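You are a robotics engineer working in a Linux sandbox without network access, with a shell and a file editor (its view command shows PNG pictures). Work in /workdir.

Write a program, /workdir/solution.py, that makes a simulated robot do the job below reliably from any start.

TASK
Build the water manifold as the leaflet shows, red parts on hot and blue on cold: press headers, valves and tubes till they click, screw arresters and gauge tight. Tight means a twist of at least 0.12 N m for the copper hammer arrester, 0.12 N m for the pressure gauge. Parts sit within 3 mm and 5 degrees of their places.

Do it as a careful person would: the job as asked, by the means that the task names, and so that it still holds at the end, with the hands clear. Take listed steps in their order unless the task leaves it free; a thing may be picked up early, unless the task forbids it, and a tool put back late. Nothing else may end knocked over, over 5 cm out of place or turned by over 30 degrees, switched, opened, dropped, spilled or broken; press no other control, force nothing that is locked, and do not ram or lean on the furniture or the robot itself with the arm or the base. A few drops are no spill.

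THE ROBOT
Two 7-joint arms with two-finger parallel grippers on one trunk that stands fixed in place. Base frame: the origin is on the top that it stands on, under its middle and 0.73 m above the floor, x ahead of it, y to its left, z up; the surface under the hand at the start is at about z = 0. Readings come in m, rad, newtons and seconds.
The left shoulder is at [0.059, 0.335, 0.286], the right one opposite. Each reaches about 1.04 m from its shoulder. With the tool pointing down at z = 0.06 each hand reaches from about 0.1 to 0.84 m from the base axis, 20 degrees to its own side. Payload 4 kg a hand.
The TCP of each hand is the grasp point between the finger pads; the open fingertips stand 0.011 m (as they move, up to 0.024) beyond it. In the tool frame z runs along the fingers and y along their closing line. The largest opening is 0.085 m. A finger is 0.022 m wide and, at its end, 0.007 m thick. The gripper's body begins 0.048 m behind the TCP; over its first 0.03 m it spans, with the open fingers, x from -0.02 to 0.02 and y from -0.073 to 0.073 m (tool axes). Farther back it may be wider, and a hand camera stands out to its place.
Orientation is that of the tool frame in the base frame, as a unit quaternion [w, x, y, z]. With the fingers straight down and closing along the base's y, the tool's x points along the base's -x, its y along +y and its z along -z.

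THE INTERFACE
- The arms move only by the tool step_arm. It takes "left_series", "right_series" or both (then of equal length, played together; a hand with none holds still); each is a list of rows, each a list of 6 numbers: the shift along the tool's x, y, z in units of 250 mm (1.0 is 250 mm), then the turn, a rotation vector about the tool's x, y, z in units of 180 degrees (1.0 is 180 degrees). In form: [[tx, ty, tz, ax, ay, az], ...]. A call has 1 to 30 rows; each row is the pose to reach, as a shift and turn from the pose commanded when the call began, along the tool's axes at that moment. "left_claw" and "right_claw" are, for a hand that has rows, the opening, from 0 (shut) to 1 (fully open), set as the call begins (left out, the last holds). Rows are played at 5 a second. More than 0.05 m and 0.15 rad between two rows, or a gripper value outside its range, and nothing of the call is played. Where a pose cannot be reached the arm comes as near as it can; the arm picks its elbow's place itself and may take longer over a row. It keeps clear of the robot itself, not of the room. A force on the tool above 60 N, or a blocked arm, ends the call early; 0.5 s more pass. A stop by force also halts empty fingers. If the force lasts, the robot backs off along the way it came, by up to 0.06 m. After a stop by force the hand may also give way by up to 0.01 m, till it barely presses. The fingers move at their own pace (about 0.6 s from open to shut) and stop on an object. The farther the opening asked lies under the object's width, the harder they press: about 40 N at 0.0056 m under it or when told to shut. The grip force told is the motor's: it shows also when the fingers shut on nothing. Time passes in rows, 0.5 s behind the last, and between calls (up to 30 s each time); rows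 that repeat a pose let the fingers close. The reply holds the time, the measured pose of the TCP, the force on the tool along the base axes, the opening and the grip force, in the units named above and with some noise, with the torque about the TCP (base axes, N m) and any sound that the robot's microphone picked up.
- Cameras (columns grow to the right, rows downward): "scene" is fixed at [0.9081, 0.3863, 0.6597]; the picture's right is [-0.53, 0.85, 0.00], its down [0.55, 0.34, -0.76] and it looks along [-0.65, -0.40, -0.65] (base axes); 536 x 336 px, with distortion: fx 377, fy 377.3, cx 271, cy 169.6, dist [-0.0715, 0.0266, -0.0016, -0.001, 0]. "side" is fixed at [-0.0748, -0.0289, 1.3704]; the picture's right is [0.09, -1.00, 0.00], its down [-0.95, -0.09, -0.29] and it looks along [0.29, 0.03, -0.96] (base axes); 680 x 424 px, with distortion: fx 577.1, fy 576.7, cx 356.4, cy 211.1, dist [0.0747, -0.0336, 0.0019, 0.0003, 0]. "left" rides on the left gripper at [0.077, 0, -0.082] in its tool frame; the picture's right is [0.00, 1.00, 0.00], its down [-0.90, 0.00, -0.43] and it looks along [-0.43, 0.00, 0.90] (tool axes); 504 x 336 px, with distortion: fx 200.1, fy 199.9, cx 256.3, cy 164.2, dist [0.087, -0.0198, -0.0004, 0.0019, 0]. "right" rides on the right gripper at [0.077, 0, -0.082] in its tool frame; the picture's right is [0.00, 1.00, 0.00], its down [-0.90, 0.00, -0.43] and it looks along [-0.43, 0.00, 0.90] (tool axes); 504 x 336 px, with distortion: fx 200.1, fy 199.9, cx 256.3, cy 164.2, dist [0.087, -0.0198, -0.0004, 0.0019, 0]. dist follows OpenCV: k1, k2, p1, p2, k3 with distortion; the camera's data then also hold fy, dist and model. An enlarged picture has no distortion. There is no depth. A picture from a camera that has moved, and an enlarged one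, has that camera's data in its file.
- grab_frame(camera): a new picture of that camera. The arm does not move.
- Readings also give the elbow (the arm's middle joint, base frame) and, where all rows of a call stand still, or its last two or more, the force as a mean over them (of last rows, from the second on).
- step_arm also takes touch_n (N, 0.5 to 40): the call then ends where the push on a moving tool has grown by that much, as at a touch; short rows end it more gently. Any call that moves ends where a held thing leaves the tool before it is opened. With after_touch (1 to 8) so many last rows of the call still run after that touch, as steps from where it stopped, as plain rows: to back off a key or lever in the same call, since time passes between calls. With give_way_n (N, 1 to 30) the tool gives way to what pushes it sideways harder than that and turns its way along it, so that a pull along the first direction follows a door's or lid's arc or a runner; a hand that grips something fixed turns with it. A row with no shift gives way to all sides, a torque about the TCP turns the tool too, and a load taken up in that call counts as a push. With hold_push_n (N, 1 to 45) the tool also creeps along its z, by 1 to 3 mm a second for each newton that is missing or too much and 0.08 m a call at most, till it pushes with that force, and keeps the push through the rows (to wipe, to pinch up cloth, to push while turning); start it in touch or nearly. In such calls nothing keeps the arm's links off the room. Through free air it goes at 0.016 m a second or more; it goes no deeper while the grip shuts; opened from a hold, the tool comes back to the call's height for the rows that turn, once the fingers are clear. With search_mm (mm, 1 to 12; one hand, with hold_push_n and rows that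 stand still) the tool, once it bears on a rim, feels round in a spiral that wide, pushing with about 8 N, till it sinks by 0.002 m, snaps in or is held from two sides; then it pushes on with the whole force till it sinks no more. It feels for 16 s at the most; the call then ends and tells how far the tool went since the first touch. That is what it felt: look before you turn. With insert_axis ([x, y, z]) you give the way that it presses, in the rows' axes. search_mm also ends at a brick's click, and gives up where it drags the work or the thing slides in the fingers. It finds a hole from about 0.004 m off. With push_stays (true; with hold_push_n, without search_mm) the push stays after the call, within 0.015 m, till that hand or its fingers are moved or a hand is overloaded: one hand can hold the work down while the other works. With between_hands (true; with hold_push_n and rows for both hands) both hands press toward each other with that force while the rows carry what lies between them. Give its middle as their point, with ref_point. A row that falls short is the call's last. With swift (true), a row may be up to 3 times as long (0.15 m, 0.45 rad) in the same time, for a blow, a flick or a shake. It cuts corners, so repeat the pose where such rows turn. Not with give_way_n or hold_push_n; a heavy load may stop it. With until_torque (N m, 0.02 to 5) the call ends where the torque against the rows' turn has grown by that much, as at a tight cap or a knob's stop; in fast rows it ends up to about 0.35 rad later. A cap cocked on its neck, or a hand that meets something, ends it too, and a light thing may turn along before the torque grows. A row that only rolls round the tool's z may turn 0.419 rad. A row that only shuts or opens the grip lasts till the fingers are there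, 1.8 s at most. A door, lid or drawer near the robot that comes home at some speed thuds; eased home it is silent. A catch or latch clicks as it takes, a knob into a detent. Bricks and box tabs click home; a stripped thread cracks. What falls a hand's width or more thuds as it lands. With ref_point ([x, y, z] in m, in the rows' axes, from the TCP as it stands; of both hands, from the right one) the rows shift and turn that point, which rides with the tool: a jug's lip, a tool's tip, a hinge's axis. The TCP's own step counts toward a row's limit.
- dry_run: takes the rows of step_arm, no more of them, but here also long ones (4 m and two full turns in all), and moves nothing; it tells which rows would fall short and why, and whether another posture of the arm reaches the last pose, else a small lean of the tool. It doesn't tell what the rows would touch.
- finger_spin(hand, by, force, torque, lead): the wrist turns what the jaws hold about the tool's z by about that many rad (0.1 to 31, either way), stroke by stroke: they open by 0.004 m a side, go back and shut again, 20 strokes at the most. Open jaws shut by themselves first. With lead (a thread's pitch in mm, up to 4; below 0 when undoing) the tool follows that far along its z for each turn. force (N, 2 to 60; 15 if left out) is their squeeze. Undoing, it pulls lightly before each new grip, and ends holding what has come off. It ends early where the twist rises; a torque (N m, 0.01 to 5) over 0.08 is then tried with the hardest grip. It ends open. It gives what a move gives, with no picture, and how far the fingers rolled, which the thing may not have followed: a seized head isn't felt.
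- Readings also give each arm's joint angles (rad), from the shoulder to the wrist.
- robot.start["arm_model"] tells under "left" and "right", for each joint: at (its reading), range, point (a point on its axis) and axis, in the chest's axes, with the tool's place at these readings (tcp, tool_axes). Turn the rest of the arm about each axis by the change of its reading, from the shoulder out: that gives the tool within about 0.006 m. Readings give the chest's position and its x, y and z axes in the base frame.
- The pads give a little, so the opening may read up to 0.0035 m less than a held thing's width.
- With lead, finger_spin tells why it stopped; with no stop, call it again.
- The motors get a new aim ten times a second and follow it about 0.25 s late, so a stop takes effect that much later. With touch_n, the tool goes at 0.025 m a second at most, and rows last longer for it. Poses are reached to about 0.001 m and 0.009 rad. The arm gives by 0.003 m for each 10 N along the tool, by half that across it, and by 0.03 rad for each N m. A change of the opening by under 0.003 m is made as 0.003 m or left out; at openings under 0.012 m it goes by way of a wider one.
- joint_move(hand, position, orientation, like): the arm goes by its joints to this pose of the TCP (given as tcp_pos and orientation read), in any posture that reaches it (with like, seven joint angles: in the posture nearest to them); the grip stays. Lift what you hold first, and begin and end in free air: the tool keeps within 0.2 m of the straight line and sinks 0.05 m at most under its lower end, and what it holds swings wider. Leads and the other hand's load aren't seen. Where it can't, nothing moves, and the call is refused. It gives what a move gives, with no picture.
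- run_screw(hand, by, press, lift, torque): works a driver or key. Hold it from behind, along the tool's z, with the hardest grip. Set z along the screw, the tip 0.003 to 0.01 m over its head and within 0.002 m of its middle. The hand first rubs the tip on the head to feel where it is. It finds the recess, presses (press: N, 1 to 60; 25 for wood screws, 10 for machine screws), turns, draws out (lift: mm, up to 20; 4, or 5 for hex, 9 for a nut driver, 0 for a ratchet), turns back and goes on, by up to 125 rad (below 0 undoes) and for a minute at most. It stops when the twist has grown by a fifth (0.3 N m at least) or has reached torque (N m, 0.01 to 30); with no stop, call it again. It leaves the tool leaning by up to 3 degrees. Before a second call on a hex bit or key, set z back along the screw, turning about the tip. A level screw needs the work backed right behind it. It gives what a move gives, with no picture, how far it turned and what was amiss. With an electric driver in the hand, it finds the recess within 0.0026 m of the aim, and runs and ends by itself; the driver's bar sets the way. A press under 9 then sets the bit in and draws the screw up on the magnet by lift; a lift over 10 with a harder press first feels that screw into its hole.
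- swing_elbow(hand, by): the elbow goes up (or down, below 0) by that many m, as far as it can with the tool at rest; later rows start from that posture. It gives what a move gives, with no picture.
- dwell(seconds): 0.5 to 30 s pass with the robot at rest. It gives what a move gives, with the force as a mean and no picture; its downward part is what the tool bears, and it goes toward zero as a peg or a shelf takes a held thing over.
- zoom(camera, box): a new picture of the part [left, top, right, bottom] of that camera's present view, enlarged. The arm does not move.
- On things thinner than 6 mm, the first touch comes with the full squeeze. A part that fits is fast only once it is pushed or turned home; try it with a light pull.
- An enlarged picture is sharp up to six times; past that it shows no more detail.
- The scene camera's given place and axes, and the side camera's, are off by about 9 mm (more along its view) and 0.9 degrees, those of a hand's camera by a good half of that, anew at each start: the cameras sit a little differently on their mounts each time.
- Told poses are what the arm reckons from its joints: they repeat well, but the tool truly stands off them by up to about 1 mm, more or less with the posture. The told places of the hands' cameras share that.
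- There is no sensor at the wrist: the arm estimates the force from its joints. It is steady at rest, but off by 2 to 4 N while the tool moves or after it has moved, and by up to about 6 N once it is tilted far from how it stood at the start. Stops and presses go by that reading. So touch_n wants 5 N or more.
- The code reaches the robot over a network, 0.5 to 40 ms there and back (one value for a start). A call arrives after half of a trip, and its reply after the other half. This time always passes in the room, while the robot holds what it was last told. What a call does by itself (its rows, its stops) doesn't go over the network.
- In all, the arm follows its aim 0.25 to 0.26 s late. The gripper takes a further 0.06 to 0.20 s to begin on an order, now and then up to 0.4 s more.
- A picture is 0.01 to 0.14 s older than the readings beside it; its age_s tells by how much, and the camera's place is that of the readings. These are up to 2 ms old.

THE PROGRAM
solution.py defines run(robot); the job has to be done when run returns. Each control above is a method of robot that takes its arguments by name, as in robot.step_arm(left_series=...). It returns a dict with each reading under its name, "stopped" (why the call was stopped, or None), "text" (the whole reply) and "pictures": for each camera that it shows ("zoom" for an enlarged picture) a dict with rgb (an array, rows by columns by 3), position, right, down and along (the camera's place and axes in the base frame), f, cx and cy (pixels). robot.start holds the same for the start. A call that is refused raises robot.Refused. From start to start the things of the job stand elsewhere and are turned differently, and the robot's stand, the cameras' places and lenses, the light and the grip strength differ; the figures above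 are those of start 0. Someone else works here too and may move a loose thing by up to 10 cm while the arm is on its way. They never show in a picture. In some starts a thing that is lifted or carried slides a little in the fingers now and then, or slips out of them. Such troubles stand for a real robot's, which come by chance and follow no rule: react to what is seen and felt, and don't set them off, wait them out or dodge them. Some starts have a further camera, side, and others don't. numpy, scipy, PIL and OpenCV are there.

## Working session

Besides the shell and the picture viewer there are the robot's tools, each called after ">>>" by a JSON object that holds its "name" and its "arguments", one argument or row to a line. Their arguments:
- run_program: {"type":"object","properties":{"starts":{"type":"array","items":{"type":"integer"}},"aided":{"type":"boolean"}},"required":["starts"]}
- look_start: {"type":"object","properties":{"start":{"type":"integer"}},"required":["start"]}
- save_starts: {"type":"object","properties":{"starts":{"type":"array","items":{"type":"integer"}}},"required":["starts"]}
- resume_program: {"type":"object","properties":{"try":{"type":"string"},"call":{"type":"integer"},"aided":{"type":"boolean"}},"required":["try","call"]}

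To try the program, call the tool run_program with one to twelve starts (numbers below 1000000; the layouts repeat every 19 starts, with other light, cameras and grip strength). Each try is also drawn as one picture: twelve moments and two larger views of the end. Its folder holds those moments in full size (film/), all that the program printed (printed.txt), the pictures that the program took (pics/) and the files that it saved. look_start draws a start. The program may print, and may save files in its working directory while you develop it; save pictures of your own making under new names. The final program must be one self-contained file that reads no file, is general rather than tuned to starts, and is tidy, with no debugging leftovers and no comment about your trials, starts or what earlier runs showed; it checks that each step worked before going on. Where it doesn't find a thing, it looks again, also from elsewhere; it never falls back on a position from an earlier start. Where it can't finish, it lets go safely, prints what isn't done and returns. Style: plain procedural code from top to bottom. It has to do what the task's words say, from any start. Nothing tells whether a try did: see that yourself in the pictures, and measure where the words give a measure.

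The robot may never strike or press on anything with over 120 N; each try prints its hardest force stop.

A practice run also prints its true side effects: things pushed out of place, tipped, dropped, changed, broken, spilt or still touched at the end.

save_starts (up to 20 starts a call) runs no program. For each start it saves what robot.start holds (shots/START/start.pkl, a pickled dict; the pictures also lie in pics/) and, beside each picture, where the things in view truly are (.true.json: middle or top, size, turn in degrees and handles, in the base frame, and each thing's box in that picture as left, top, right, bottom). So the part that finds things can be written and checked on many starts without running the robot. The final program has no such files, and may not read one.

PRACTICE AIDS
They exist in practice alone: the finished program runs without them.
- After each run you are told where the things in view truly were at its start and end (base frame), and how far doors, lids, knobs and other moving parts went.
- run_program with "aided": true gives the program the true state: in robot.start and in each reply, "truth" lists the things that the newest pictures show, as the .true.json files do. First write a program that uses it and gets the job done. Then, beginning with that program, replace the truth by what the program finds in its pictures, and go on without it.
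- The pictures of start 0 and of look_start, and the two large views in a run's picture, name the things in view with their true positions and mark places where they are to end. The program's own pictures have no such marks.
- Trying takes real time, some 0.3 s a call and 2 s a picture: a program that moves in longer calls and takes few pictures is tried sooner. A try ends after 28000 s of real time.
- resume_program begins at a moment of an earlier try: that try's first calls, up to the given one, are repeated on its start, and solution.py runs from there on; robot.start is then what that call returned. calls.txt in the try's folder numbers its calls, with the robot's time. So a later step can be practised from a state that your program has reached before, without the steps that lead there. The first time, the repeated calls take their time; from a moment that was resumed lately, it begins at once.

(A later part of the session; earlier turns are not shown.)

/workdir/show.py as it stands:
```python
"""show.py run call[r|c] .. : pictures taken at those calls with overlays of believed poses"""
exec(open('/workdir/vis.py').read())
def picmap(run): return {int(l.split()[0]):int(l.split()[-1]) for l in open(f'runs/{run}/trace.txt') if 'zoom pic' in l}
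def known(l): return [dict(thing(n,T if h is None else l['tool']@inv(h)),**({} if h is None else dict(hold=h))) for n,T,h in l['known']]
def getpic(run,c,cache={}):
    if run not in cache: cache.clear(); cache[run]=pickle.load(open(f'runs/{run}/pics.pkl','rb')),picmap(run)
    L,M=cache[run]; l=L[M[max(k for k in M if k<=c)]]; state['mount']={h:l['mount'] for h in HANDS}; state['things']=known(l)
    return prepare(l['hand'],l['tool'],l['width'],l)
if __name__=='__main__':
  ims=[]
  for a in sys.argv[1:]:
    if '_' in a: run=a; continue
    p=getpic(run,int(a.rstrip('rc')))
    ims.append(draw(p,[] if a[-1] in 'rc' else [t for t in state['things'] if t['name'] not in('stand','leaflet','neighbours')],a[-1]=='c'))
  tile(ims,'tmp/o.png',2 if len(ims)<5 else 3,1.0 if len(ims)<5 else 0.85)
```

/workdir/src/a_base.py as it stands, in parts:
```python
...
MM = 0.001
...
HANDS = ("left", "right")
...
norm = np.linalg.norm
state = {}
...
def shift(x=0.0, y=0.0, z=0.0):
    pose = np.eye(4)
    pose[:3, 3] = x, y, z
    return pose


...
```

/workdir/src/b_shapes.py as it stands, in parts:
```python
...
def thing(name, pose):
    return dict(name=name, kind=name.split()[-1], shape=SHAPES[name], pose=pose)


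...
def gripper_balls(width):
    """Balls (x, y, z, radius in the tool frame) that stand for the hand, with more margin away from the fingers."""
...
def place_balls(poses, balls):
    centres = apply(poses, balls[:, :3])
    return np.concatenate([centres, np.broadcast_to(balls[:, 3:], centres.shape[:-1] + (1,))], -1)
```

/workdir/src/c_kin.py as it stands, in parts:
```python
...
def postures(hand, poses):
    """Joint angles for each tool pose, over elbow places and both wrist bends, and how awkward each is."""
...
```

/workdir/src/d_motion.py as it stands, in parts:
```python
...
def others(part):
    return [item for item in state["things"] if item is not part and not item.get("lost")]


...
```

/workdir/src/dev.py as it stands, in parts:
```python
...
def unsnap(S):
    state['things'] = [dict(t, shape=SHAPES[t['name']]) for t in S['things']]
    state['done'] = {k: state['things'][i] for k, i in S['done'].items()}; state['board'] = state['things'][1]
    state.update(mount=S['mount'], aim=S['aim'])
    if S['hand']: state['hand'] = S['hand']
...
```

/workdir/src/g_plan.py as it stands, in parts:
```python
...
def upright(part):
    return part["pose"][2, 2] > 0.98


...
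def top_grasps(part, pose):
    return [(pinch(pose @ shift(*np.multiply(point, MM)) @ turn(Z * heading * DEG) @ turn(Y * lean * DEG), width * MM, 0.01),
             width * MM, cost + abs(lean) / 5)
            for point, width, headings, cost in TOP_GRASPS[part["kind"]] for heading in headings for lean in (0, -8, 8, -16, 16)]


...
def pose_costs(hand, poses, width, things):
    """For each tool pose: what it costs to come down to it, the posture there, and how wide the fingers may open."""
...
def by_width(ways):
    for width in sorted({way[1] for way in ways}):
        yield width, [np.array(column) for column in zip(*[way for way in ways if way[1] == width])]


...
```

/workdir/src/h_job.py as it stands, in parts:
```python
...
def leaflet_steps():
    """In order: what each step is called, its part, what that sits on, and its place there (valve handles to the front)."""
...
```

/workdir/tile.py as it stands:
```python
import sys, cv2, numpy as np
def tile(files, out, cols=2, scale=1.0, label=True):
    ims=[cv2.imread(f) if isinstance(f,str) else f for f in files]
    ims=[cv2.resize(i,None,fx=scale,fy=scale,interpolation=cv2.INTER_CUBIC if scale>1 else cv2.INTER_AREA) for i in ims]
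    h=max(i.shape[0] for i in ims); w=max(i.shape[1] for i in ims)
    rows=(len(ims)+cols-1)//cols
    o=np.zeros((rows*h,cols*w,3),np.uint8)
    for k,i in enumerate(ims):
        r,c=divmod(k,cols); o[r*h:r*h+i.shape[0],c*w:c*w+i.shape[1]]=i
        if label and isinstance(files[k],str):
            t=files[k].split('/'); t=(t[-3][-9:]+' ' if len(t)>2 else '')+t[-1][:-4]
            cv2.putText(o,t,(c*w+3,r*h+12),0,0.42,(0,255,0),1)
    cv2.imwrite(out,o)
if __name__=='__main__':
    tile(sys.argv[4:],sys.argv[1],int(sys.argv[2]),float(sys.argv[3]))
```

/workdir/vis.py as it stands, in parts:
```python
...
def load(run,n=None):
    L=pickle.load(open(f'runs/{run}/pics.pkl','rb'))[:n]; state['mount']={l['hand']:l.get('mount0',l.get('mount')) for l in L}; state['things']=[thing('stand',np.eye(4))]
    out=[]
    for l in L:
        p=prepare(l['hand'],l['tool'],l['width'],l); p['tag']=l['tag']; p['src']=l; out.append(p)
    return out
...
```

```bash
cd /workdir; awk '$1>=239 && $1<=251' runs/029_start5088/trace.txt | cut -c1-250; echo; awk '$1>=500 && $1<=513' runs/029_start5088/trace.txt | cut -c1-250; echo;  awk '$1>=372 && $1<=386' runs/029_start5069/trace.txt | cut -c1-250; echo; awk '$1>=196 && $1<=201' runs/029_start5027/trace.txt | cut -c1-250
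```

```text
 239  783.4 joint_ l  (156.8 361.3 83.0 | 70.9 40.0 -179.9) F[0.6, -0.3, 0.4] w52.4  
 240  784.4 step_a l {'touch_n': 14} (155.3 356.5 76.9 | 70.9 40.0 -179.9) F[0.3, 0.0, 1.0] w52.4  left hand out of reach, approached as far as the arm can: row 2 (row 2: the arm would meet the robot's body; short by 0.011 m and 0.0 rad)
 241 zoom pic 54
 242  785.3 step_a l  (155.4 356.7 76.9 | 70.9 40.0 -179.9) F[0.3, -0.1, 0.9] w52.4  left hand out of reach, approached as far as the arm can: row 1 (row 1: the arm would meet the robot's body; short by 0.01 m and 0.017 rad)
 243  786.0 step_a l {'touch_n': 8} (155.4 356.7 76.9 | 70.9 40.0 -179.9) F[0.4, -0.2, 1.0] w52.4  left hand out of reach, approached as far as the arm can: row 1 (row 1: the arm would meet the robot's body; short by 0.025 m and 0.0 rad)
 244  787.7 step_a l {'left_claw': 0.611} (155.4 356.7 76.9 | 70.9 40.0 -179.9) F[0.3, -0.1, 0.8] w52.4  
 245  793.0 step_a l {'touch_n': 14} (155.1 356.9 97.5 | 70.8 40.0 179.9) F[0.6, -1.2, 0.4] w52.4  
 246  799.6 joint_ l  (171.5 407.1 137.3 | -108.4 -40.0 -179.9) F[0.8, -1.1, 1.3] w52.4  
 247  803.3 step_a l {'touch_n': 14} (154.9 358.0 76.9 | -108.4 -40.1 -180.0) F[0.7, -1.3, 1.8] w52.4  left hand out of reach, approached as far as the arm can: row 5 (row 5: the arm would meet the robot's body; short by 0.011 m and 0.0 rad)
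 248 zoom pic 55
 249  804.1 step_a l  (154.9 358.3 77.0 | -108.4 -40.0 -179.9) F[0.6, -1.3, 1.8] w52.4  left hand out of reach, approached as far as the arm can: row 1 (row 1: the arm would meet the robot's body; short by 0.011 m and 0.0 rad)
 250  804.8 step_a l {'touch_n': 8} (154.9 357.3 73.1 | -108.4 -40.0 -179.9) F[0.7, -1.5, 1.7] w52.4  left hand out of reach, approached as far as the arm can: row 1 (row 1: the arm would meet the robot's body; short by 0.021 m and 0.0 rad)
 251  808.2 step_a l {'left_claw': 0.611} (154.9 357.4 73.0 | -108.4 -40.0 -179.9) F[0.8, -1.4, 1.6] w52.4  

 500 1406.0 step_a r  (235.8 397.4 122.6 | 89.7 -8.0 -179.9) F[-1.8, 0.3, -1.1] w37.9  
 501 1408.0 step_a r {'touch_n': 8} (235.5 398.1 99.2 | 89.7 -8.0 -179.9) F[-1.3, 1.2, 0.4] w37.9 stopped in row 2 (right hand): the force on the tool changed by as much as was asked; the commanded pose now l 
 502 1409.9 step_a r {'hold_push_n': 30} (235.1 399.7 97.6 | 89.8 -8.9 179.8) F[-4.3, -10.5, 26.5] w37.9  
 503 1410.6 step_a r  (235.1 399.8 97.7 | 89.8 -8.7 179.9) F[-3.0, -5.1, 16.1] w37.9  
 504 1412.4 step_a r {'right_claw': 0.611} (235.1 399.9 98.4 | 89.8 -8.8 179.9) F[-0.7, 0.1, 0.8] w51.9  
 505 1413.9 step_a r  (235.9 398.3 137.0 | 89.7 -8.0 -179.9) F[-1.9, 1.5, -0.3] w51.9  
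 506 1414.8 step_a r  (235.8 398.8 154.3 | 89.9 -8.0 -179.9) F[-1.2, 0.0, -0.9] w51.9  
 507 1416.2 step_a r {'right_claw': 0.0} (235.9 398.9 154.6 | 89.9 -8.0 -179.9) F[-1.2, 0.5, -1.0] w0.0  
 508 1418.2 joint_ r  (241.8 392.6 156.0 | 90.0 -16.0 -179.7) F[-1.1, 0.6, -0.7] w0.0  
 509 1420.0 step_a r {'touch_n': 8} (242.2 393.5 139.5 | 90.0 -16.3 -179.9) F[-1.5, 0.5, -0.4] w0.0 stopped in row 1 (right hand): the force on the tool changed by as much as was asked; the commanded pose now l 
 510 1421.2 step_a r {'touch_n': 8} (241.7 393.1 139.5 | 90.0 -16.3 -179.9) F[-2.5, 1.6, -1.0] w0.0 stopped in row 1 (right hand): the force on the tool changed by as much as was asked; the commanded pose now l 
 511 1423.1 step_a r {'hold_push_n': 38} (242.2 393.7 137.8 | 90.0 -16.7 179.8) F[-6.6, -15.8, 36.5] w0.0  heard: snap
 512 1423.8 step_a r  (242.2 393.7 137.9 | 90.0 -16.5 179.9) F[-4.7, -7.9, 21.8] w0.0  
 513 1424.7 step_a r  (241.9 392.9 138.3 | 90.0 -16.0 -179.9) F[-1.8, 2.3, -0.9] w0.0  

 372 1244.7 step_a r  (235.1 397.2 121.2 | 90.2 -8.0 179.9) F[-0.6, -2.0, -2.4] w37.9  
 373 1246.5 step_a r {'touch_n': 8} (235.2 397.2 97.8 | 90.2 -8.0 179.9) F[0.7, -1.1, 0.4] w37.9 stopped in row 2 (right hand): the force on the tool changed by as much as was asked; the commanded pose now l 
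 374 1248.5 step_a r {'hold_push_n': 30} (234.9 399.2 96.3 | 90.3 -8.8 179.7) F[-3.9, -11.8, 27.0] w37.9  
 375 1249.2 step_a r  (234.9 399.3 96.5 | 90.2 -8.9 179.7) F[-2.0, -5.1, 16.4] w37.9  
 376 1251.0 step_a r {'right_claw': 0.611} (234.7 399.1 96.8 | 90.2 -8.9 179.7) F[0.5, -0.3, -1.0] w51.7  
 377 1252.5 step_a r  (236.3 397.6 138.7 | 89.8 -8.1 179.9) F[0.1, -0.5, -2.0] w51.7  
 378 1253.4 step_a r  (235.4 398.0 153.1 | 89.8 -8.0 179.9) F[0.1, -0.3, -1.5] w51.7  
 379 1254.8 step_a r {'right_claw': 0.0} (235.5 398.1 153.2 | 89.8 -8.0 179.9) F[0.2, -0.4, -1.1] w0.0  
 380 1256.9 joint_ r  (241.5 392.2 156.0 | 89.6 -15.8 -179.9) F[-0.5, -0.4, -2.2] w0.0  
 381 1258.7 step_a r {'touch_n': 8} (242.0 392.7 138.6 | 89.6 -16.1 -179.9) F[0.1, -1.1, -0.1] w0.0 stopped in row 1 (right hand): the force on the tool changed by as much as was asked; the commanded pose now l 
 382 1259.9 step_a r {'touch_n': 8} (241.4 392.3 138.4 | 90.1 -16.4 179.9) F[0.7, -0.6, 1.6] w0.0 stopped in row 1 (right hand): the force on the tool changed by as much as was asked; the commanded pose now l 
 383 1261.8 step_a r {'hold_push_n': 38} (241.1 397.5 132.8 | 89.9 -18.0 179.9) F[-2.5, -5.9, 28.1] w0.0  heard: snap
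 384 1262.5 step_a r  (241.1 397.5 133.0 | 89.9 -17.7 179.9) F[-1.8, -2.3, 19.0] w0.0  
 385 1263.7 step_a r  (241.3 396.4 134.2 | 89.7 -16.5 180.0) F[1.3, 9.5, -8.3] w0.0  
 386 1264.9 step_a r  (241.6 393.1 163.4 | 89.7 -16.0 180.0) F[0.2, 0.4, -1.3] w0.0  

 196  706.6 step_a l {'touch_n': 8} (161.7 22.2 25.3 | 122.8 0.1 -179.9) F[-2.2, -1.4, 1.1] w51.5  
 197  708.3 step_a l {'left_claw': 0.0} (161.7 22.1 25.6 | 122.8 0.1 -179.9) F[-1.9, -1.0, 1.5] w37.8  
 198  709.6 step_a l  (160.9 21.6 61.3 | 122.8 0.1 -179.9) F[-1.0, -1.2, 0.1] w37.8  
 199  717.8 step_a l  (161.2 21.3 80.5 | 122.8 0.1 -179.9) F[-0.2, 0.4, -0.5] w0.0 stopped in row 2 (left hand): the held thing left the tool; the commanded pose is now the measured one 
 200  718.9 dwell r {'seconds': 0.5} (175.8 -623.1 403.9 | -68.7 0.1 -179.9) F[1.2, 1.4, -1.1] w41.0  
 201  720.2 step_a l  (160.7 21.6 125.3 | 122.8 0.1 -179.9) F[0.2, -0.2, -1.2] w0.0  
```

```bash
cd /workdir; cat t4.py | head -40; python show.py 029_start5033 674r 676r >/dev/null 2>&1; ls runs/029_start5033/film | tail -3
```

```text
exec(open('/workdir/vis.py').read())
exec(open('/workdir/tmp/world.py').read())
def code(m): return 'NONE' if m['cost']>100 else '%s%.0f%s'%(m['hand'][0].upper(),m['cost'],{'place':'','push':'P','table':'>' if m['goal'][2,2]>0.9 else '~'}[m['aim']])
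def carry_out(part,m,seat):
    line.append(part['name'][0]+part['kind'][0]+code(m)); part['pose']=m['goal']; state['hand']=m['hand']; part['loose']=m['aim']!='place'
snap=lambda *a:0
if __name__=='__main__':
  for s in map(int,sys.argv[1:]):
    world(s); state.pop('hand',None); line=[]; t0=time.time(); done={'board':state['board']}
    make_room(leaflet_steps()); line.append('|')
    for label,name,seat,place in leaflet_steps():
        try: done[label]=mount(name,done[seat],place)
        except Trouble as e:
            line.append('FAIL(%s)'%label*any(t.get('loose') and t['name']==name for t in state['things'])); done[label]=thing(name,done[seat]['pose']@place); state['things'].append(done[label])
    print(s,' '.join(line),'%.0fs'%(time.time()-t0),flush=True)
09_1266s.png
10_1643s.png
11_1740s.png
```

View /workdir/tmp/o.png

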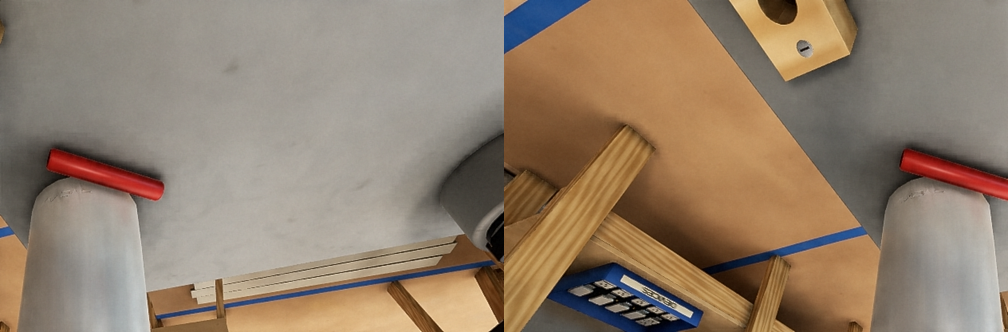

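```bash
cd /workdir; cat > t16.py <<'E'
exec(open('/workdir/vis.py').read())
def P(x,y,z,a,b,c):
    T=shift(x*MM,y*MM,z*MM); T[:3,:3]=Rotation.from_euler('ZYX',[a,b,c],degrees=True).as_matrix(); return T
st=[thing('stand',np.eye(4))]
if __name__=='__main__':
  for T,w in ((P(155.4,356.7,76.9,70.9,40,-179.9),.052),(P(152.6,349.7,76.9,70.9,40,-179.9),.052),(P(152.6,349.7,26.9,70.9,40,-179.9),.052),(P(154.9,357.3,73.1,-108.4,-40,-179.9),.052),(P(144.3,301.8,31.3,-118.2,32.7,155.9),0),(P(139.1,277.6,25.4,-96.4,50,180),.052)):
    for w_ in (w,0.085):
        B=place_balls(T[None],gripper_balls(w_))[0]; B2=B+[0,0,0.1,0]
        g=norm(B[:,:2]-[0.06,0.33],axis=1)-B[:,3]-0.049; k=g.argmin()
        print(w_,round(g.min()*1000,1),gripper_balls(w_)[k]*1000,B[k]*1000)
E
python t16.py; cat > t17.py <<'E'
exec(open('/workdir/vis.py').read())
def at(run,call,extra=False):
    S=[s for s in map(pickle.loads,pickle.load(open(f'runs/{run}/snaps.pkl','rb'))) if s['call']<=call and bool(s.get('extra'))==extra][-1]
    unsnap(S); state['readings']=S['readings']; return S
def target(label):
    for l,name,seat,place in leaflet_steps():
        if l==label: return state['done'][seat]['pose']@place
if __name__=='__main__':
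    at('029_start5069',353); tg=target('red valve 1')
    part=[t for t in state['things'] if t.get('loose') and t['name']=='red valve' and upright(t)][0]
    for hand in HANDS:
        for width,(holds,_,extras) in by_width(top_grasps(part,np.eye(4))):
            c=pose_costs(hand,tg@holds,width,others(part))[0]
            print(hand,width,c.round(1),extras, postures(hand,tg@holds)[1].min(1).round(1))
E
python t17.py
```

```text
0.052 8.4 [-11.    -39.     14.632   0.   ] [112.702 352.661  72.814   0.   ]
0.085 3.1 [-11.    -55.5     4.464   0.   ] [ 99.272 364.248  80.626   0.   ]
0.052 3.3 [-11.    -39.     14.632   0.   ] [109.902 345.661  72.814   0.   ]
0.085 -3.5 [-11.    -55.5     4.464   0.   ] [ 96.472 357.248  80.626   0.   ]
0.052 3.3 [-11.    -39.     14.632   0.   ] [109.902 345.661  22.814   0.   ]
0.085 -3.5 [-11.    -55.5     4.464   0.   ] [ 96.472 357.248  30.626   0.   ]
0.052 8.0 [11.    39.    14.632  0.   ] [112.276 352.64   68.909   0.   ]
0.085 2.5 [11.    55.5    4.464  0.   ] [ 98.66  364.039  76.677   0.   ]
0 7.6 [ -9.  59. -76.  14.] [103.903 274.759 114.816  14.   ]
0.085 -15.6 [ -9.     65.5   -37.536  11.   ] [ 93.118 300.438  87.503  11.   ]
0.052 2.9 [-11.     39.     14.632   0.   ] [102.381 300.113  24.421   0.   ]
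0.085 -5.3 [-11.     55.5     4.464   0.   ] [ 85.115 294.211  30.957   0.   ]
left 0.0254 [inf inf inf inf inf inf inf inf inf inf] [5.  6.6 6.6 8.2 8.2 5.  6.6 6.6 8.2 8.2] [inf 0.2 inf 0.  inf inf inf 0.5 inf 0.1]
left 0.037899999999999996 [inf 2.  inf 0.5 inf inf inf 2.  inf 0.5] [0.  1.6 1.6 3.2 3.2 0.  1.6 1.6 3.2 3.2] [inf 3.3 inf 0.7 inf inf inf 3.3 inf 0.7]
right 0.0254 [inf inf inf inf inf inf inf inf inf inf] [5.  6.6 6.6 8.2 8.2 5.  6.6 6.6 8.2 8.2] [inf inf inf inf inf inf inf inf inf inf]
right 0.037899999999999996 [inf inf 1.  inf inf inf 1.1 inf inf inf] [0.  1.6 1.6 3.2 3.2 0.  1.6 1.6 3.2 3.2] [inf inf 0.9 inf 0.1 inf 0.9 inf 0.1 inf]
```

```bash
cd /workdir && ls && wc -l src/*.py
```

```text
ba.py
errs.py
exp
geo.py
mk.py
mock.py
old
pics
runs
shots
show.py
solution.py
src
start0
sub.py
t1.py
t10.py
t11.py
t12.py
t13.py
t14.py
t15.py
t16.py
t17.py
t2.py
t3.py
t4.py
t5.py
t6.py
t7.py
t8.py
t9.py
tile.py
tmp
truths.py
vis.py
    63 src/a_base.py
   173 src/b_shapes.py
    66 src/c_kin.py
   219 src/d_motion.py
    58 src/dev.py
   268 src/e_vision.py
   295 src/f_find.py
   267 src/g_plan.py
   499 src/h_job.py
  1908 total
```

```bash
cd /workdir && cat src/a_base.py src/b_shapes.py src/c_kin.py
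```

```text
import functools
import itertools

import cv2
import numpy as np
from scipy.sparse.csgraph import dijkstra
from scipy.spatial import ConvexHull
from scipy.spatial.transform import Rotation

MM = 0.001
DEG = np.pi / 180
X, Y, Z = np.eye(3)
HANDS = ("left", "right")
inv = np.linalg.inv
norm = np.linalg.norm
state = {}


class Trouble(Exception):
    """A step did not work out."""


def shift(x=0.0, y=0.0, z=0.0):
    pose = np.eye(4)
    pose[:3, 3] = x, y, z
    return pose


def turn(vector):
    pose = np.eye(4)
    pose[:3, :3] = cv2.Rodrigues(np.asarray(vector, float))[0]
    return pose


def apply(pose, points):
    return points @ np.swapaxes(pose[..., :3, :3], -1, -2) + pose[..., None, :3, 3]


def rotvec(pose):
    return Rotation.from_matrix(pose[:3, :3]).as_rotvec()


def spins(axis, angles):
    """Rotation matrices about one coordinate axis (0, 1 or 2) for an array of angles."""
    i, j = (axis + 1) % 3, (axis + 2) % 3
    result = np.zeros(np.shape(angles) + (3, 3))
    result[..., axis, axis] = 1
    result[..., i, i] = result[..., j, j] = np.cos(angles)
    result[..., j, i] = np.sin(angles)
    result[..., i, j] = -np.sin(angles)
    return result


def yaws(count):
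    return np.array([turn(Z * 2 * np.pi * k / count) for k in range(count)])


def slants(count):
    """Turns that spread the z axis evenly over all directions."""
    return np.array([turn(Z * 2.39996 * k) @ turn(Y * np.arccos(1 - 2 * k / (count - 1))) for k in range(count)])


DOWN = turn(Y * np.pi)


# ---------------------------------------------------------------- what things look like (mm)

def solid(points, colour, round_=False, sharp=True):
    """A convex piece of a thing. Only sharp pieces are used for measuring outlines."""
    hull = ConvexHull(np.asarray(points, float) * MM)
    return dict(points=hull.points[hull.vertices], faces=hull.points[hull.simplices], normals=hull.equations[:, :3],
                planes=np.unique(hull.equations.round(6), axis=0), centre=(hull.max_bound + hull.min_bound) / 2,
                half=(hull.max_bound - hull.min_bound) / 2, colour=colour, round=round_, sharp=sharp)


def block(xs, ys, zs, colour=None, radius=0.0, sharp=True):
    inner = np.array(list(itertools.product(*[(min(a) + radius, max(a) - radius) for a in (xs, ys, zs)])))
    ball = np.array([d / norm(d) for d in np.array(list(itertools.product((-1.0, 0, 1), repeat=3))) if d.any()])
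    return solid((inner[:, None] + radius * ball).reshape(-1, 3), colour, sharp=sharp)


def lathe(profile, colour=None, x=0.0, y=0.0, sides=32, sharp=True):
    angles = np.arange(sides) * 2 * np.pi / sides
    return solid([(x + r * np.cos(a), y + r * np.sin(a), z) for z, r in profile for a in angles], colour, True, sharp)


def spread(pieces, solids):
    """Points spread over these pieces where they are outside all the solids, and the normals there."""
    random, faces = np.random.default_rng(0), np.concatenate([piece["faces"] for piece in pieces])
    area = norm(np.cross(faces[:, 1] - faces[:, 0], faces[:, 2] - faces[:, 0]), axis=1)
    chosen = random.choice(len(faces), 400, p=area / area.sum())
    points = (faces[chosen] * random.dirichlet([1, 1, 1], 400)[..., None]).sum(1)
    normals = np.concatenate([piece["normals"] for piece in pieces])[chosen]
    outer = np.all([((points + MM * normals) @ s["planes"][:, :3].T + s["planes"][:, 3]).max(1) > 0 for s in solids], axis=0)
    return points[outer], normals[outer]


def shape(*solids):
    hull = np.concatenate([piece["points"] for piece in solids])
    centre = (hull.max(0) + hull.min(0)) / 2
    return dict(solids=solids, corners=hull, centre=centre, radius=norm(hull - centre, axis=1).max(),
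                skin=np.r_[spread(solids, solids)[0][:140], [piece["centre"] for piece in solids]])


PORTS = {"red": (-82.5, -27.5, 27.5, 82.5), "blue": (-110, -55, 0, 55, 110)}
HEADER_END = {"red": 116, "blue": 143.5}
ROW_X = {"red": -43, "blue": 43}
RACK_SLOTS = (-60, 0, 60)


def header_shape(colour):
    """Origin under the middle, the three copper stubs toward +y, the brass studs toward -y."""
    ports, end = PORTS[colour], HEADER_END[colour]
    return shape(block((-15, 15), (-end, end), (0, 30), "dark", 3),
                 *[block((-15.3, 15.3), (y + 26, y + 29), (0, 30.3), colour, 1.4, sharp=False) for y in ports[:-1]],
                 *[lathe([(30, 12.2), (34, 12.2)], "brass", y=y, sides=6) for y in ports],
                 *[lathe([(34, 5.8), (44, 5.8)], "brass", y=y) for y in ports[:-3]],
                 *[lathe([(34, 7.9), (49.5, 7.9), (51, 6.4)], "copper", y=y) for y in ports[-3:]])


def valve_shape(colour):
    """The handle points along +x."""
    return shape(lathe([(0, 12.45), (3, 12.45)]), lathe([(57, 12.45), (60, 12.45)]),
                 lathe([(3, 12.7), (19, 12.7), (24, 9.3)], "brass"), lathe([(36, 9.3), (41, 12.7), (57, 12.7)], "brass"),
                 block((-10.5, 10.5), (-10.5, 10.5), (22.5, 37.5), "brass", 2.5),
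                 block((10, 18), (-4.8, 4.8), (25.2, 34.8), "brass", 2, sharp=False),
                 block((17.8, 25.2), (-5.9, 5.9), (12, 48), colour, 3))


def plank(x, y, top):
    """A piece of wood. It is measured by the edges of its top, for its foot lies in shadow."""
    return block((-x, x), (-y, y), (top - 0.2, top), "wood"), block((-x, x), (-y, y), (0, top - 0.2), sharp=False)


def clip_solids(colour, end):
    x, y = ROW_X[colour], end * HEADER_END[colour]
    return [block((x - 19.9, x - 15.5), (y - end * 21.7, y), (15.5, 34.3), colour, sharp=False),
            block((x + 15.5, x + 19.9), (y - end * 21.7, y), (15.5, 34.3), colour, sharp=False),
            block((x - 19.9, x + 19.9), (y + end * 0.5, y + end * 4.4), (15.5, 34.3), colour, sharp=False),
            block((x - 19.9, x + 19.9), (y - end * 21.7, y + end * 4.4), (15.5, 18), colour, sharp=False)]


SHAPES = {
    "board": shape(*plank(80, 165, 15.5), *[s for colour in ROW_X for end in (-1, 1) for s in clip_solids(colour, end)]),
    "rack": shape(*plank(90, 20, 26)),
    "gauge": shape(lathe([(0, 11.7), (13, 11.7)], "brass"), lathe([(13, 8), (27, 8)], "brass"),
                   lathe([(27, 24), (46, 24), (47.7, 22.3)], sharp=False), lathe([(47.7, 22), (48, 22)], "white")),
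    "arrester": shape(lathe([(0, 11.5), (13, 11.5)], "brass", sharp=False), lathe([(13, 6.5), (17, 6.5)], "brass"),
                      lathe([(17, 8), (22, 13.45), (92.3, 13.45), (99.5, 8.9)], "copper")),
}
for tint in PORTS:
    SHAPES[tint + " header"] = header_shape(tint)
    SHAPES[tint + " valve"] = valve_shape(tint)
    SHAPES[tint + " tube"] = shape(lathe([(0, 7), (2, 8), (88, 8), (90, 7)], tint), lathe([(-0.1, 5.8), (0, 5.8)]), lathe([(90, 5.8), (90.1, 5.8)]))
    SHAPES[tint + " rack"] = shape(*SHAPES["rack"]["solids"], *[lathe([(26, 8), (94, 8), (96, 7)], tint, x=x) for x in RACK_SLOTS])

# The robot's own mast and arm bases in the base frame; round the board, the leaflet and the neighbouring work.
SHAPES["stand"] = shape(lathe([(0, 52), (60, 52)]), block((-90, 85), (-32, 32), (35, 100)), block((-300, 30), (-30, 30), (100, 900)),
                        *[lathe([(z0, r), (z1, r)], x=60, y=y) for y in (-330, 330) for z0, z1, r in ((0, 170, 49), (170, 370, 62))])
SHAPES["leaflet"] = shape(block((0, 0.5), (-211, 211), (0, 308), "white"), block((0.5, 150), (-217, 217), (-6, 308), sharp=False))
SHAPES["neighbours"] = shape(block((171, 248), (-1000, -393), (0, 14)), block((171, 248), (-1000, -410), (0, 47)),
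                             block((255, 440), (-1000, -530), (0, 270)), block((-30, 130), (-1000, -435), (0, 10)))
SHAPES["unknown"] = shape(lathe([(0, 30), (30, 30)]))
LEAFLET_PLACE = shift(0.234, 0, 0.005) @ turn(Y * 33.7 * DEG)
TABLE = np.array([[-0.36, -0.56], [0.435, 0.368]])


def thing(name, pose):
    return dict(name=name, kind=name.split()[-1], shape=SHAPES[name], pose=pose)


def middle(item):
    return apply(item["pose"], item["shape"]["centre"][None])[0]


def corners(item):
    return apply(item["pose"], item["shape"]["corners"])


def on_table(points, margin):
    return (np.abs(apply(inv(state["board"]["pose"]), points)[..., :2] - TABLE.mean(0)) < np.ptp(TABLE, axis=0) / 2 - margin).all(-1)


def fingertip(width):
    """How far the fingertips stand beyond the TCP at this opening."""
    return np.sqrt(0.05715 ** 2 - (width / 2 - 0.0047) ** 2) - 0.0324


FINGER_POINTS = 48


def gripper_balls(width):
    """Balls (x, y, z, radius in the tool frame) that stand for the hand, with more margin away from the fingers."""
    y, z = width / 2 / MM, fingertip(width) / MM
    finger = [(x, y + out, z - back, 0) for x in (-11, -4, 4, 11)
              for out, back in ((0, 0), (7, 0), (13, 6), (13, 18), (13, 30), (0, 18))]
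    links = [(x, *ball) for x in (-9, 9) for ball in ((y + 11, z - 38, 10), (y + 23, z - 48, 11), (y / 2 + 40, -55, 13), (59, -76, 14))]
    links += [(0, 23, -69, 22), (0, 23, -88, 24), (-38, 12, -103, 24), (55, 25, -155, 28)]
    body = [(0, 0, -69, 22), (0, 0, -115, 43), (0, 0, -148, 44), (55, 0, -115, 18), (81.5, 0, -100, 26)]
    body += [(0, 0, -back, 56) for back in (190, 230, 270, 310)]
    return np.concatenate([np.multiply(half, [1, side, 1, 1]) for half in (finger, links) for side in (1, -1)] + [body]) * MM


def gripper_thing(pose, width):
    """The fingers as a hand camera sees them."""
    y, z = width / 2 / MM, fingertip(width) / MM
    pad = list(itertools.product((-11, 11), (y, y + 7), (z - 37.5, z - 0.7)))
    back = [(x, *p) for x in (-7.5, 7.5) for p in ((y + 1, z - 1), (y + 7, z - 1), (y + 13.5, z - 7), (y + 13.5, z - 38), (y + 1, z - 38))]
    link = [(x, *p) for x in (-20, 20) for p in ((y, z - 42), (y + 16, z - 33), (y + 34, z - 45), (72, -80), (0, -50))]
    return dict(pose=pose, shape=dict(solids=[solid(np.multiply(p, [1, side, 1]), "pad" if p is pad else None, sharp=p is pad)
                                              for p in (pad, back, link) for side in (-1, 1)]))


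def clearance(balls, things):
    """Least gap between each set of balls (..., n, 4) and the things or the table top."""
    points, radii = balls[..., :3].reshape(-1, 3), balls[..., 3].ravel()
    gap = np.minimum(points[:, 2] + 0.004 - radii, 0.05)
    for item in things:
        near = np.flatnonzero(norm(points - middle(item), axis=1) < item["shape"]["radius"] + radii + 0.04)
        local = apply(inv(item["pose"]), points[near])
        for piece in item["shape"]["solids"] if len(near) else ():
            out = np.abs(local - piece["centre"])
            if piece["round"]:
                out = np.c_[norm(out[:, :2], axis=1), np.full(len(out), -1.0), out[:, 2]]
            out = out - piece["half"]
            gap[near] = np.minimum(gap[near], norm(np.maximum(out, 0), axis=1) + np.minimum(out.max(1), 0) - radii[near])
    return gap.reshape(balls.shape[:-1]).min(-1)


def as_balls(points, radius=0.0):
    return np.concatenate([points, np.full(points.shape[:-1] + (1,), radius)], -1)


def place_balls(poses, balls):
    centres = apply(poses, balls[:, :3])
    return np.concatenate([centres, np.broadcast_to(balls[:, 3:], centres.shape[:-1] + (1,))], -1)


# ---------------------------------------------------------------- the arms

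UPPER_ARM, FOREARM, HAND = 0.4208, 0.3143, 0.3095
SIDE = {"left": 1, "right": -1}
SHOULDER = {hand: np.array([0.06, 0.33 * side, 0.286]) for hand, side in SIDE.items()}
JOINT_SIGNS = {"left": np.array([-1, 1, 1, 1, 1, 1, 1]), "right": np.array([1, 1, -1, 1, -1, 1, -1])}
JOINT_LOW = np.array([-3.054, -2.199, -3.054, 0.035, -3.054, -2.042, -3.054])
JOINT_HIGH = np.array([3.054, 2.199, 3.054, 2.531, 3.054, 2.042, 3.054])
FLANGE = np.diag([-1.0, -1.0, 1.0])


def link_offset(hand, shoulder_axes, elbow_axes):
    """The links of an arm stand a little to the side of each other."""
    return SIDE[hand] * (0.0117 * shoulder_axes[..., 1] - 0.0131 * elbow_axes[..., 1])


def forward(hand, joints):
    """Tool poses for an array of joint angles, and balls that stand for the upper arm and forearm."""
    a = np.moveaxis(joints * JOINT_SIGNS[hand], -1, 0)
    upper = spins(2, a[0]) @ spins(1, a[1])
    fore = upper @ spins(2, a[2]) @ spins(1, a[3])
    axes = fore @ spins(2, a[4]) @ spins(1, a[5]) @ spins(2, a[6]) @ FLANGE
    elbow = SHOULDER[hand] + UPPER_ARM * upper[..., 2]
    wrist = elbow + FOREARM * fore[..., 2] + link_offset(hand, upper, fore)
    pose = np.zeros(axes.shape[:-2] + (4, 4))
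    pose[..., :3, :3], pose[..., :3, 3], pose[..., 3, 3] = axes, wrist + HAND * axes[..., 2], 1
    links = [elbow + k * (SHOULDER[hand] - elbow) for k in (0, 0.2, 0.4, 0.6)] + [elbow + k * (wrist - elbow) for k in (0.25, 0.5, 0.75)]
    return pose, as_balls(np.stack(links, -2), 0.07)


def postures(hand, poses):
    """Joint angles for each tool pose, over elbow places and both wrist bends, and how awkward each is."""
    poses = poses.reshape(-1, 1, 4, 4)
    swivel, offset = np.linspace(-1.5, 1.5, 13)[:, None], 0
    for _ in range(2):
        line = poses[..., :3, 3] - HAND * poses[..., :3, 2] - SHOULDER[hand] - offset
        span = norm(line, axis=-1, keepdims=True)
        line = line / span
        up = Z - 0.2 * X - line * (line @ (Z - 0.2 * X))[..., None]
        up /= norm(up, axis=-1, keepdims=True)
        along = np.clip((UPPER_ARM ** 2 - FOREARM ** 2 + span ** 2) / (2 * span), -UPPER_ARM, UPPER_ARM)
        elbow = along * line + np.sqrt(UPPER_ARM ** 2 - along ** 2) * (np.cos(swivel) * up + np.sin(swivel) * np.cross(line, up))
        ahead = np.where((elbow * line)[..., :2].sum(-1) > 0, 1, -1)
        a1 = np.arctan2(ahead * elbow[..., 1], ahead * elbow[..., 0])
        a2 = ahead * np.arccos(np.clip(elbow[..., 2] / UPPER_ARM, -1, 1))
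        upper = spins(2, a1) @ spins(1, a2)
        forearm = np.einsum("...ji,...j->...i", upper, span * line - elbow)
        a3 = np.arctan2(forearm[..., 1], forearm[..., 0])
        a4 = np.arctan2(norm(forearm[..., :2], axis=-1), forearm[..., 2])
        fore = upper @ spins(2, a3) @ spins(1, a4)
        offset = link_offset(hand, upper, fore)
    rest = np.swapaxes(fore, -1, -2) @ poses[..., :3, :3] @ FLANGE
    joints, costs = [], []
    for bend in (1, -1):
        a5 = np.arctan2(bend * rest[..., 1, 2], bend * rest[..., 0, 2])
        a6 = bend * np.arccos(np.clip(rest[..., 2, 2], -1, 1))
        a7 = np.arctan2(bend * rest[..., 2, 1], -bend * rest[..., 2, 0])
        joints.append(np.stack([a1, a2, a3, a4, a5, a6, a7], -1) * JOINT_SIGNS[hand])
        room = np.minimum(joints[-1] - JOINT_LOW, JOINT_HIGH - joints[-1]) / [0.3, 0.2, 0.3, 0.12, 0.3, 0.2, 0.25]
        cost = 0.4 * swivel[:, 0] ** 2 + 0.15 * (a3 ** 2 + a5 ** 2) + 0.05 * a1 ** 2 + 0.4 * (bend < 0)
        cost = cost + 4 * (np.maximum(1 - room, 0) ** 2).sum(-1) + 30 * np.maximum(span[..., 0] - 0.69, 0)
        cost = cost + 10 * np.maximum(-0.15 - elbow[..., 0], 0) + 10 * np.maximum(0.1 - elbow[..., 2], 0)
        costs.append(np.where((room.min(-1) > 0.15) & (span[..., 0] < 0.727), cost, np.inf))
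    return np.concatenate(joints, 1), np.concatenate(costs, 1)
```

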